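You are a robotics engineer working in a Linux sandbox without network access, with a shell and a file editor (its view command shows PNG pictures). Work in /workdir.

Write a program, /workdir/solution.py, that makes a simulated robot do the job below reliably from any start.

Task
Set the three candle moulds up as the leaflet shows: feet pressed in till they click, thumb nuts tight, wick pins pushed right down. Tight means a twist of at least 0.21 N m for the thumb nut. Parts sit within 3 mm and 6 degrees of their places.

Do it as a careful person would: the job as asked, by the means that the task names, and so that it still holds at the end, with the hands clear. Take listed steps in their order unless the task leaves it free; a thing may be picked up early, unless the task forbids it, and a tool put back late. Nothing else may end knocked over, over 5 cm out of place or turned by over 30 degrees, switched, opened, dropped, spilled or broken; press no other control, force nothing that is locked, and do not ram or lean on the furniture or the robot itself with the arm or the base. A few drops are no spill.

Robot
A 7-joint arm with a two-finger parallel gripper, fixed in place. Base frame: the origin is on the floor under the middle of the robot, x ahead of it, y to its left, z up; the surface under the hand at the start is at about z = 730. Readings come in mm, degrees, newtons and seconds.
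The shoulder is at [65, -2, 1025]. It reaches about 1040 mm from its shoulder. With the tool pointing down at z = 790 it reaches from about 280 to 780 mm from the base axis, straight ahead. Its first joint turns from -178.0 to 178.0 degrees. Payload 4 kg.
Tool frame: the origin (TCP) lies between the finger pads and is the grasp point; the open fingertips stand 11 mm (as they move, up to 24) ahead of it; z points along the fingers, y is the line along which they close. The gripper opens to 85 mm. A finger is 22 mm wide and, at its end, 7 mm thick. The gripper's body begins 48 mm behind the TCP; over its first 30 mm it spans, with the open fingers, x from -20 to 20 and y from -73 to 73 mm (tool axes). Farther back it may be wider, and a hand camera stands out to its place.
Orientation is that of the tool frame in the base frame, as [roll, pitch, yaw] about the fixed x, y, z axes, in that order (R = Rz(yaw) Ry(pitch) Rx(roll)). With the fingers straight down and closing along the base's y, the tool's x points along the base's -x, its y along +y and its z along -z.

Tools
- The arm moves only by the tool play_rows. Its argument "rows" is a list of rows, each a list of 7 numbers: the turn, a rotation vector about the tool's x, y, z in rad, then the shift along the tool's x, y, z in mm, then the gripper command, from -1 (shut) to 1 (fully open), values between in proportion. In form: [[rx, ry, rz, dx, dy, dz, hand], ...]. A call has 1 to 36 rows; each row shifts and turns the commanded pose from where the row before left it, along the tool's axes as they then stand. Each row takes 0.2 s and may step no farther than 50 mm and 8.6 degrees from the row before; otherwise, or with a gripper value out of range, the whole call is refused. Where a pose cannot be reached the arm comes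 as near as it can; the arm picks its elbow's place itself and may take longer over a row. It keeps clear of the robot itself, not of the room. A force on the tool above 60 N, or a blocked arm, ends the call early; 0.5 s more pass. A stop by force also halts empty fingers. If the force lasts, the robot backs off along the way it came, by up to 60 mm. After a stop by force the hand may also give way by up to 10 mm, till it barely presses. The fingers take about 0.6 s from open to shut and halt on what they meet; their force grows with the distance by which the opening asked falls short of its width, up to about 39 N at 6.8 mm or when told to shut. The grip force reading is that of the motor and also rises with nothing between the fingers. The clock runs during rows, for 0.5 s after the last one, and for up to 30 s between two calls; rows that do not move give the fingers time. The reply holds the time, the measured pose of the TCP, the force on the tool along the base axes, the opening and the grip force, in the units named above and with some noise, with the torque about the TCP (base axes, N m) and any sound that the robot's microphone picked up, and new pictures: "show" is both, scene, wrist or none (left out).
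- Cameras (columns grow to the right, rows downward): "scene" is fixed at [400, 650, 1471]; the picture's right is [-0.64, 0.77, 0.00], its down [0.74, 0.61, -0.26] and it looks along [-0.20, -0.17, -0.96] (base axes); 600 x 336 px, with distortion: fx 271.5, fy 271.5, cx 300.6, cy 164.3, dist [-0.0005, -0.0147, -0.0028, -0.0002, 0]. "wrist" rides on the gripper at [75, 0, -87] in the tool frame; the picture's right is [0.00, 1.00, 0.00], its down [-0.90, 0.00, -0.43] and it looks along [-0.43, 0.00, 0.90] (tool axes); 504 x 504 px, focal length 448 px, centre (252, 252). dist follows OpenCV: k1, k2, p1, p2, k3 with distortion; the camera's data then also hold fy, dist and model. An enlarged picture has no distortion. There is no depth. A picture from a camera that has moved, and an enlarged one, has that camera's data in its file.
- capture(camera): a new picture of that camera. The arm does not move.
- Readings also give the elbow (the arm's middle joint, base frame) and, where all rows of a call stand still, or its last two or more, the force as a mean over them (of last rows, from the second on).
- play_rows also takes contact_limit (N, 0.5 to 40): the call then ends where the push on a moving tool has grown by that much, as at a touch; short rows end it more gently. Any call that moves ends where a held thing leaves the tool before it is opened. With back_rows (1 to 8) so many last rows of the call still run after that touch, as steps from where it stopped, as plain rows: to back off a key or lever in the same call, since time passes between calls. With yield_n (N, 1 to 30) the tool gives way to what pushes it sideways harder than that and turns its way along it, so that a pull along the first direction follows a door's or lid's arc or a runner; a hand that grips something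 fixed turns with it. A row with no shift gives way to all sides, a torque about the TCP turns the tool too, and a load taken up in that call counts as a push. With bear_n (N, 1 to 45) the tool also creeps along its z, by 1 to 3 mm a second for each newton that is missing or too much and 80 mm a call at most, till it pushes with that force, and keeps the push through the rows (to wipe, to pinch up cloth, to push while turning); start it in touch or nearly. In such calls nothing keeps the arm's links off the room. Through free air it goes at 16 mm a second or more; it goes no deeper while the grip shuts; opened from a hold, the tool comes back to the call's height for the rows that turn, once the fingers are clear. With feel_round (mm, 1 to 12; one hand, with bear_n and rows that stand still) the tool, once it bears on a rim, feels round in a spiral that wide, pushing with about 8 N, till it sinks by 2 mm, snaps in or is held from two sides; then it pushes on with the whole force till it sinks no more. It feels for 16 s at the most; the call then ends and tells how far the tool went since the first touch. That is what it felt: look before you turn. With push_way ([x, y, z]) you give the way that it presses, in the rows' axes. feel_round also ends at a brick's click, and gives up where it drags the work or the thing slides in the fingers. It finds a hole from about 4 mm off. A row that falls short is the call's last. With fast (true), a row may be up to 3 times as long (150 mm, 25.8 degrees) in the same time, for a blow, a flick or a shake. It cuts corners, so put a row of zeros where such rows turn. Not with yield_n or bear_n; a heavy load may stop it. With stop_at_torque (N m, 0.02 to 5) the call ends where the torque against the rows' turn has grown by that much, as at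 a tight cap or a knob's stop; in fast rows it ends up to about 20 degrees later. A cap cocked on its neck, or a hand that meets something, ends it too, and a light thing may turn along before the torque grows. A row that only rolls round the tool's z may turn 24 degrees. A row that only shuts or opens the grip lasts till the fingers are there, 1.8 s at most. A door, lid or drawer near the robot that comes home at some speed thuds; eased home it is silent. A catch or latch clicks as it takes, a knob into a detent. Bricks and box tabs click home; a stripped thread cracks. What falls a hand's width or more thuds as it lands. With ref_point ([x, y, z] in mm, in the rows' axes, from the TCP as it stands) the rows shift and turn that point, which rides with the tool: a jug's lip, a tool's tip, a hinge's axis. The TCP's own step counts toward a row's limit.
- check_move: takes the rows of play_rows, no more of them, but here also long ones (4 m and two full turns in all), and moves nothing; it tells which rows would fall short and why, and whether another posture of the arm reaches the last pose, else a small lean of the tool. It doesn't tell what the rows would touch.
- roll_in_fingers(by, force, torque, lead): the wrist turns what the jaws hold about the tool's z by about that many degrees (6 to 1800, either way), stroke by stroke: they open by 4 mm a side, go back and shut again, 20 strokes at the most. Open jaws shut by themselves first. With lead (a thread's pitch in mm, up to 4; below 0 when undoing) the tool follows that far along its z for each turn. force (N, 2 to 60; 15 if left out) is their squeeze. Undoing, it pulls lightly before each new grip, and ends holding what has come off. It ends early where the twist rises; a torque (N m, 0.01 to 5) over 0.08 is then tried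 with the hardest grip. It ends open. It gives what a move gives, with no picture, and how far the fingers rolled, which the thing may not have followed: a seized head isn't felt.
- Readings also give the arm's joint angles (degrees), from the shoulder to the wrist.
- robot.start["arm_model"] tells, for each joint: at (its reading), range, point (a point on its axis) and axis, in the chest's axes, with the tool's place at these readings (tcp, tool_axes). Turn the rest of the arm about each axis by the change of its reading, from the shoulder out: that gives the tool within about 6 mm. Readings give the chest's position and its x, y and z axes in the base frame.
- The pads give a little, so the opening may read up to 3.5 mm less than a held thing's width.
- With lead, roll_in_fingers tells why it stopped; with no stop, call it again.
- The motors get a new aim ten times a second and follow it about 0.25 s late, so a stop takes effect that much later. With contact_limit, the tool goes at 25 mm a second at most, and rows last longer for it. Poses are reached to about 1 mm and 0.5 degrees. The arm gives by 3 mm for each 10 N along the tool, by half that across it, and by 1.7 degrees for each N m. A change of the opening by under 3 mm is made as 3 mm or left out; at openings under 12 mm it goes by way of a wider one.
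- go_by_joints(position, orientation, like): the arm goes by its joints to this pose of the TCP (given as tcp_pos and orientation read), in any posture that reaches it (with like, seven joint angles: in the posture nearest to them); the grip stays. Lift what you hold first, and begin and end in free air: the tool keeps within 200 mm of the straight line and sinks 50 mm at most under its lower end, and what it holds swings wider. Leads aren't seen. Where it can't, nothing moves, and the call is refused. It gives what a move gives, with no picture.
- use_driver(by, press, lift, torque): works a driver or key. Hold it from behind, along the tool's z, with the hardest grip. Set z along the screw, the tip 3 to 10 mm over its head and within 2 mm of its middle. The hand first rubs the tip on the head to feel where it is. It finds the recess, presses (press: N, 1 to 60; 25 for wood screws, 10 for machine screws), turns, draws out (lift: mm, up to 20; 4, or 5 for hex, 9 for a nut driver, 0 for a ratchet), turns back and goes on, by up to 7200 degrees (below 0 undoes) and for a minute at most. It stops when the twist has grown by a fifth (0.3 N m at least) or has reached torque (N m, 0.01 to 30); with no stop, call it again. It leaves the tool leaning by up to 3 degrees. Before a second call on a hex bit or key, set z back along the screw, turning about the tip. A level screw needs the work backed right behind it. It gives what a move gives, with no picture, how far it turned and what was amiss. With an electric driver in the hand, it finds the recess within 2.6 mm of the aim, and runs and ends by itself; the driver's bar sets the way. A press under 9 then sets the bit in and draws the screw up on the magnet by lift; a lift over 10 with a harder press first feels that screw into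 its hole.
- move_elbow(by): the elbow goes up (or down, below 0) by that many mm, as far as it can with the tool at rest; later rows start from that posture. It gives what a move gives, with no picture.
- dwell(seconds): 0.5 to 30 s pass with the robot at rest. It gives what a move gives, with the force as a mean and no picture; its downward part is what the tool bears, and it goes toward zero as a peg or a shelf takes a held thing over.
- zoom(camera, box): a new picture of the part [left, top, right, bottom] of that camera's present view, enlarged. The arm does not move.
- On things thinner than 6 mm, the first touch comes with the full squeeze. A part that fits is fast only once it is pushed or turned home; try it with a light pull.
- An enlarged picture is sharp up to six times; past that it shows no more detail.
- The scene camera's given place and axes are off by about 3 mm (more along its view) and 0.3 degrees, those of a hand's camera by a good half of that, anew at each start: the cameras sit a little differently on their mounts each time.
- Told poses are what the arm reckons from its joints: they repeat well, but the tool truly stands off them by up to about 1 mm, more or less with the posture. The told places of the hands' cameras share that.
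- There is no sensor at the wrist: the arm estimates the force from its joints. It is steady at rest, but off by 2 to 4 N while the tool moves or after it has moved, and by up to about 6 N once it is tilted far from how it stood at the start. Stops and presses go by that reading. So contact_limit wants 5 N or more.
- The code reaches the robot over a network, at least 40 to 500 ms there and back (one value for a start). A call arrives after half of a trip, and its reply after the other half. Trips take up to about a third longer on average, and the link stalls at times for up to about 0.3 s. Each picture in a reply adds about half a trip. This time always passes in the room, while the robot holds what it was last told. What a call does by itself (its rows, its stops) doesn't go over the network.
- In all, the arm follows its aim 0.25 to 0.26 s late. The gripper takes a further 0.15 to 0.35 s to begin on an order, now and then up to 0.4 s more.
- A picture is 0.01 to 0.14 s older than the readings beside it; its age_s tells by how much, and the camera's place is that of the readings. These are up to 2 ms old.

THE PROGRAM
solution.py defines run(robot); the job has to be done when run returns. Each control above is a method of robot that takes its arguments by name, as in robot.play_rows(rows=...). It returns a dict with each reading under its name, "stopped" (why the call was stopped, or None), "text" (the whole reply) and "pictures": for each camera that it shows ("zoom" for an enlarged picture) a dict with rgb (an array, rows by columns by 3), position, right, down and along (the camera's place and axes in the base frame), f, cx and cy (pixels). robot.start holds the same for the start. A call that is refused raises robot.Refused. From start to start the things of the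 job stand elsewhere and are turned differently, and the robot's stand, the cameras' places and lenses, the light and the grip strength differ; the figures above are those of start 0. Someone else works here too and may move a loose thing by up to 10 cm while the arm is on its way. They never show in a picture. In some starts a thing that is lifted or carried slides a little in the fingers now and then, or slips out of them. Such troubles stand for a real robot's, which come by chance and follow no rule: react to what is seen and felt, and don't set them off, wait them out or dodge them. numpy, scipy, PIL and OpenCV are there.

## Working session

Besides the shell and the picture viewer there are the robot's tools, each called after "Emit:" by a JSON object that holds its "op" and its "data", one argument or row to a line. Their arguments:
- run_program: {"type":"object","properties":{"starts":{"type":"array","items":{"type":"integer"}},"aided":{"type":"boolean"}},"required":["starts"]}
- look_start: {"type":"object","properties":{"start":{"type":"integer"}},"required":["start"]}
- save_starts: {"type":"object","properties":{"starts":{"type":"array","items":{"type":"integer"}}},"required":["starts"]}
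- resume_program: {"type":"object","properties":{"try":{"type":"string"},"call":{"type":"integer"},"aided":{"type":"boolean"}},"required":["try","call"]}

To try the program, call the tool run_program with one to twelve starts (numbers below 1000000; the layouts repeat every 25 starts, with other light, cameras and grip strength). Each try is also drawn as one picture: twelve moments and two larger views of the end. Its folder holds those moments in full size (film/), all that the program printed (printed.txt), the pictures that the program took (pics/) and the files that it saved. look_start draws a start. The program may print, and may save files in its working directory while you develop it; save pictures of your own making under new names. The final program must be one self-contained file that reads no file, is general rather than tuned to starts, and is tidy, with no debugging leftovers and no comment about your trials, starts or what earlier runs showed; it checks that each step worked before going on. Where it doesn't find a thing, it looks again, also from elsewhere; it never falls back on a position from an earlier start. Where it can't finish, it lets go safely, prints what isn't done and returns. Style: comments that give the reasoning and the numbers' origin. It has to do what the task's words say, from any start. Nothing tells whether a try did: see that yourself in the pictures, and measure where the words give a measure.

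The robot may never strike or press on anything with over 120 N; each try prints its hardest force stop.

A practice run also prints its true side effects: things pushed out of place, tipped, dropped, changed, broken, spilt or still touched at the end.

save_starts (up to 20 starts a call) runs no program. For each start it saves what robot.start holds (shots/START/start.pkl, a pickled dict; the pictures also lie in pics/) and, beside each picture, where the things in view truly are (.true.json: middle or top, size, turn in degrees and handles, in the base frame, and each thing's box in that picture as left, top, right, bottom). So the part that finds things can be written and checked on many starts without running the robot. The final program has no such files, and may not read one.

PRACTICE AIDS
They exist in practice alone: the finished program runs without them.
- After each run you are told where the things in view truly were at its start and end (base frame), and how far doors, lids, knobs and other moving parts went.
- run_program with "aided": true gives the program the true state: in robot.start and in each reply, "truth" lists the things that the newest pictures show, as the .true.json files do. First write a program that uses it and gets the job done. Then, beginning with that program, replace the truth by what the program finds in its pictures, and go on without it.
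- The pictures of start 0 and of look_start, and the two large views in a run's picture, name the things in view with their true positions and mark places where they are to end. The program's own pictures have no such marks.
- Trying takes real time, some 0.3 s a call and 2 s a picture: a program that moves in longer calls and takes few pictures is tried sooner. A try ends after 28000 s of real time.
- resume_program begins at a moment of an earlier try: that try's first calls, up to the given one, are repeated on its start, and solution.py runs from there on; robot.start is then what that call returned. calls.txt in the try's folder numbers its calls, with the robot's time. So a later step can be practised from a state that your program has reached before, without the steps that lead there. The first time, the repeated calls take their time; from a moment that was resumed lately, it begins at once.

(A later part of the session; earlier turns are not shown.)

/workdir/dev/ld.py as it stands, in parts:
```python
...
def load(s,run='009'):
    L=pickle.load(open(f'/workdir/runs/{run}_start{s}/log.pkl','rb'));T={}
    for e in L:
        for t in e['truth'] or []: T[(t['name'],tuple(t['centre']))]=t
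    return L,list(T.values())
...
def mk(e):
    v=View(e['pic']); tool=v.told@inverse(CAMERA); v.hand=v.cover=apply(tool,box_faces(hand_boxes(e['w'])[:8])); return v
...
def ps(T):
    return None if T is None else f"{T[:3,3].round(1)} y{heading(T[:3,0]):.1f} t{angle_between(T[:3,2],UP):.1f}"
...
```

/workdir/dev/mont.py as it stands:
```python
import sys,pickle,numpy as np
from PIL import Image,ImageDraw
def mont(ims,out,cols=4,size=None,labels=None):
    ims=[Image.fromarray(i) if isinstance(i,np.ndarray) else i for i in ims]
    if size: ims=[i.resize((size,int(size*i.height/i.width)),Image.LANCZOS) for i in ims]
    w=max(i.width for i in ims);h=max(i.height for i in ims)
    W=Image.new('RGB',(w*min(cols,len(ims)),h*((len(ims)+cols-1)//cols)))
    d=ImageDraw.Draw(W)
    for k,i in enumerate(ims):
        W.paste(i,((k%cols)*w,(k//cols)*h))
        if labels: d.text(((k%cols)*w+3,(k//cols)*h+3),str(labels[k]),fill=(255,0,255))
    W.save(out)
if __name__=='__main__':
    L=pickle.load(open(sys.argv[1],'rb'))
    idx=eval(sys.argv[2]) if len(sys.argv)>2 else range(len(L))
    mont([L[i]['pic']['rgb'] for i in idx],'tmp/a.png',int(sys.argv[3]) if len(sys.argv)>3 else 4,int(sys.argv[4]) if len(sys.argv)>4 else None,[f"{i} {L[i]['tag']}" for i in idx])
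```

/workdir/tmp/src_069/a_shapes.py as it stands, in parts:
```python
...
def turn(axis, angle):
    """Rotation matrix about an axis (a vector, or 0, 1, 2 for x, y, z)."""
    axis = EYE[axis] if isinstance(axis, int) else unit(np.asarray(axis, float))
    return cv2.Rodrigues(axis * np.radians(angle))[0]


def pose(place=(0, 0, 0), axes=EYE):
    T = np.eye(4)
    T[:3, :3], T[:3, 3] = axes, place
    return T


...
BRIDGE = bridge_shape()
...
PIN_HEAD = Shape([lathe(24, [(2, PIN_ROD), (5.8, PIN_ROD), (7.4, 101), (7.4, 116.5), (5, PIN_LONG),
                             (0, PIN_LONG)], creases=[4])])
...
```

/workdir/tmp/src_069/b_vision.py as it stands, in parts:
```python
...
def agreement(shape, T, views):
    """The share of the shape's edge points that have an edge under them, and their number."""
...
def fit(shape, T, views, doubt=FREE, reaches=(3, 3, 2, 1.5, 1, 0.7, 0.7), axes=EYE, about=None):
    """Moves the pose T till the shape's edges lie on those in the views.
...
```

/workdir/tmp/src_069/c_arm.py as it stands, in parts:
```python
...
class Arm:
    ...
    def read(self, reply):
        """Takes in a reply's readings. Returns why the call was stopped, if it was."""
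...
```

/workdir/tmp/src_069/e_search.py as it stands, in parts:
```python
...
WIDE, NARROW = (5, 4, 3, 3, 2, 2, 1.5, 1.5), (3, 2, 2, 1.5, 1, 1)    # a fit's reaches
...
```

View /workdir/runs/069_start301/film.png

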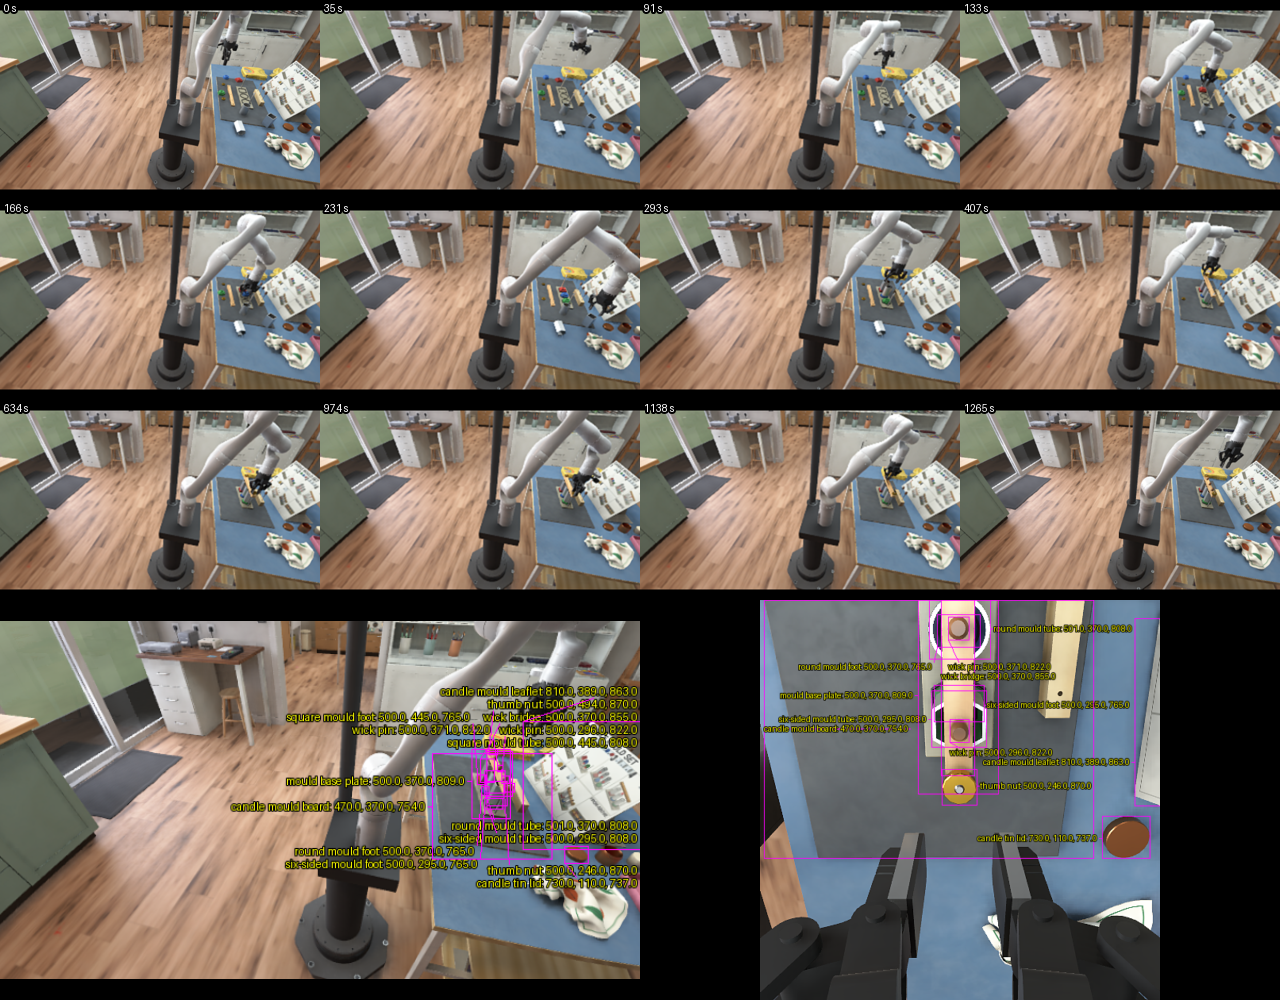

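```bash
cd /workdir && for d in runs/069_start*; do echo "$d: $(cat $d/printed.txt | tr '\n' '|') rolls=$(grep -c roll_in $d/calls.txt)"; done; ls runs/069_start301 runs/069_start301/film; ls runs/069_start301/pics | tail -6; md5sum solution.py runs/069_start301/solution.py
```

```text
runs/069_start300: The moulds are set up.| rolls=20
runs/069_start301: The moulds are set up.| rolls=20
runs/069_start302: The moulds are set up.| rolls=17
runs/069_start303: The moulds are set up.| rolls=16
runs/069_start304: The moulds are set up.| rolls=17
runs/069_start305: The moulds are set up.| rolls=16
runs/069_start306: The moulds are set up.| rolls=17
runs/069_start307: The moulds are set up.| rolls=16
runs/069_start308: The moulds are set up.| rolls=19
runs/069_start309: The moulds are set up.| rolls=16
runs/069_start310: The moulds are set up.| rolls=17
runs/069_start311: The moulds are set up.| rolls=16
runs/069_start301:
calls.txt
film
film.png
pics
printed.txt
solution.py

runs/069_start301/film:
00_0s.png
01_35s.png
02_91s.png
03_133s.png
04_166s.png
05_231s.png
06_293s.png
07_407s.png
08_634s.png
09_974s.png
10_1138s.png
11_1265s.png
625_wrist.json
625_wrist.png
626_zoom.json
626_zoom.png
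635_wrist.json
635_wrist.png
d4d5b9fb62e52b551cf42a21432f11e8  solution.py
d4d5b9fb62e52b551cf42a21432f11e8  runs/069_start301/solution.py
```

```bash
cd /workdir && python - <<'EOF'
import glob,cv2,numpy as np
fs=sorted(glob.glob('runs/069_start301/pics/*_wrist.png'),key=lambda f:int(f.split('/')[-1].split('_')[0]))[-12:]
ims=[]
for f in fs:
    im=cv2.resize(cv2.imread(f),(378,378),interpolation=cv2.INTER_AREA); cv2.putText(im,f.split('/')[-1][:3],(5,20),0,.7,(0,0,255),2); ims.append(im)
cv2.imwrite('tmp/a.png',np.vstack([np.hstack(ims[i:i+4]) for i in (0,4,8)]))
EOF
tail -3 runs/069_start301/calls.txt
```

```text
592 1261.8 s play_rows
593 1263.0 s play_rows
594 1264.5 s play_rows
```

View /workdir/tmp/a.png

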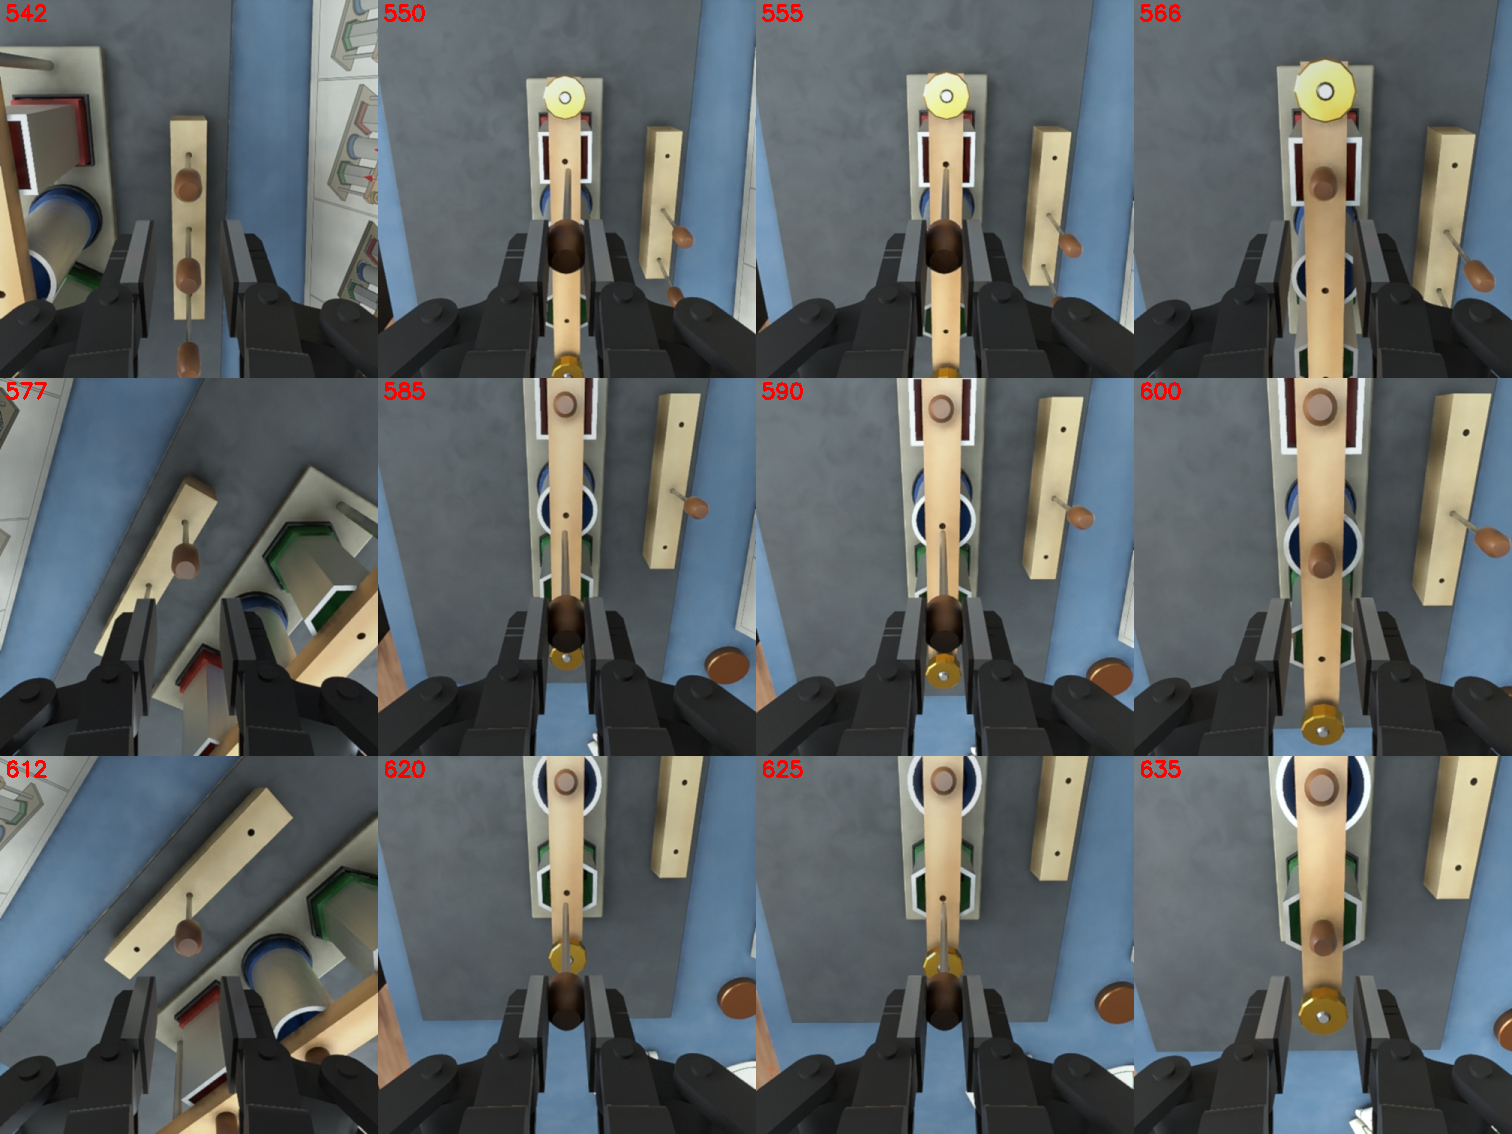

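```bash
cd /workdir && cat > tmp/t2.py <<'EOF'
exec(open('dev/ld.py').read())
def V(n):
    f=f'runs/069_start301/pics/{n}_wrist.json'; j=json.load(open(f)); j['rgb']=np.array(Image.open(f[:-5]+'.png').convert('RGB')); return mk(dict(pic=j,w=25))
# the pin's head against the bridge's top in the same views; right down = pin origin 100 below that
vs=[V(n) for n in (566,585,590,600)]
B=fit(BRIDGE,pose([500,370,848],turn(2,90)),vs,(4,4,4,.01,.01,2),WIDE)
print('bridge',ps(B),agreement(BRIDGE,B,vs))
for z0 in (762,766):
    P=fit(PIN_HEAD,pose([B[0,3],B[1,3]+75,z0]),vs[1:],(3,3,6,.01,.01,.01),WIDE)
    print('pin',ps(P),np.round(agreement(PIN_HEAD,P,vs[1:]),2),'gap under head',round(P[2,3]+100-B[2,3]-14,1))
for z in np.arange(760,769):
    P=fit(PIN_HEAD,pose([B[0,3],B[1,3]+75,z]),vs,(3,3,.01,.01,.01,.01),NARROW); print(z,np.round(agreement(PIN_HEAD,P,vs)[0],2),end='; ')
EOF
python tmp/t2.py; echo; md5sum -c tmp/final.md5
```

```text
bridge [498.2 370.1 848.9] y90.1 t0.0 (np.float64(0.6030150753768844), 796)
pin [497.6 445.4 762.1] y-0.0 t0.0 [  0.99 144.  ] gap under head -0.8
pin [497.6 445.4 762.4] y-0.0 t0.0 [  0.99 144.  ] gap under head -0.5
760 0.92; 761 0.92; 762 0.93; 763 0.88; 764 0.83; 765 0.8; 766 0.78; 767 0.75; 768 0.7; 
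solution.py: OK
```

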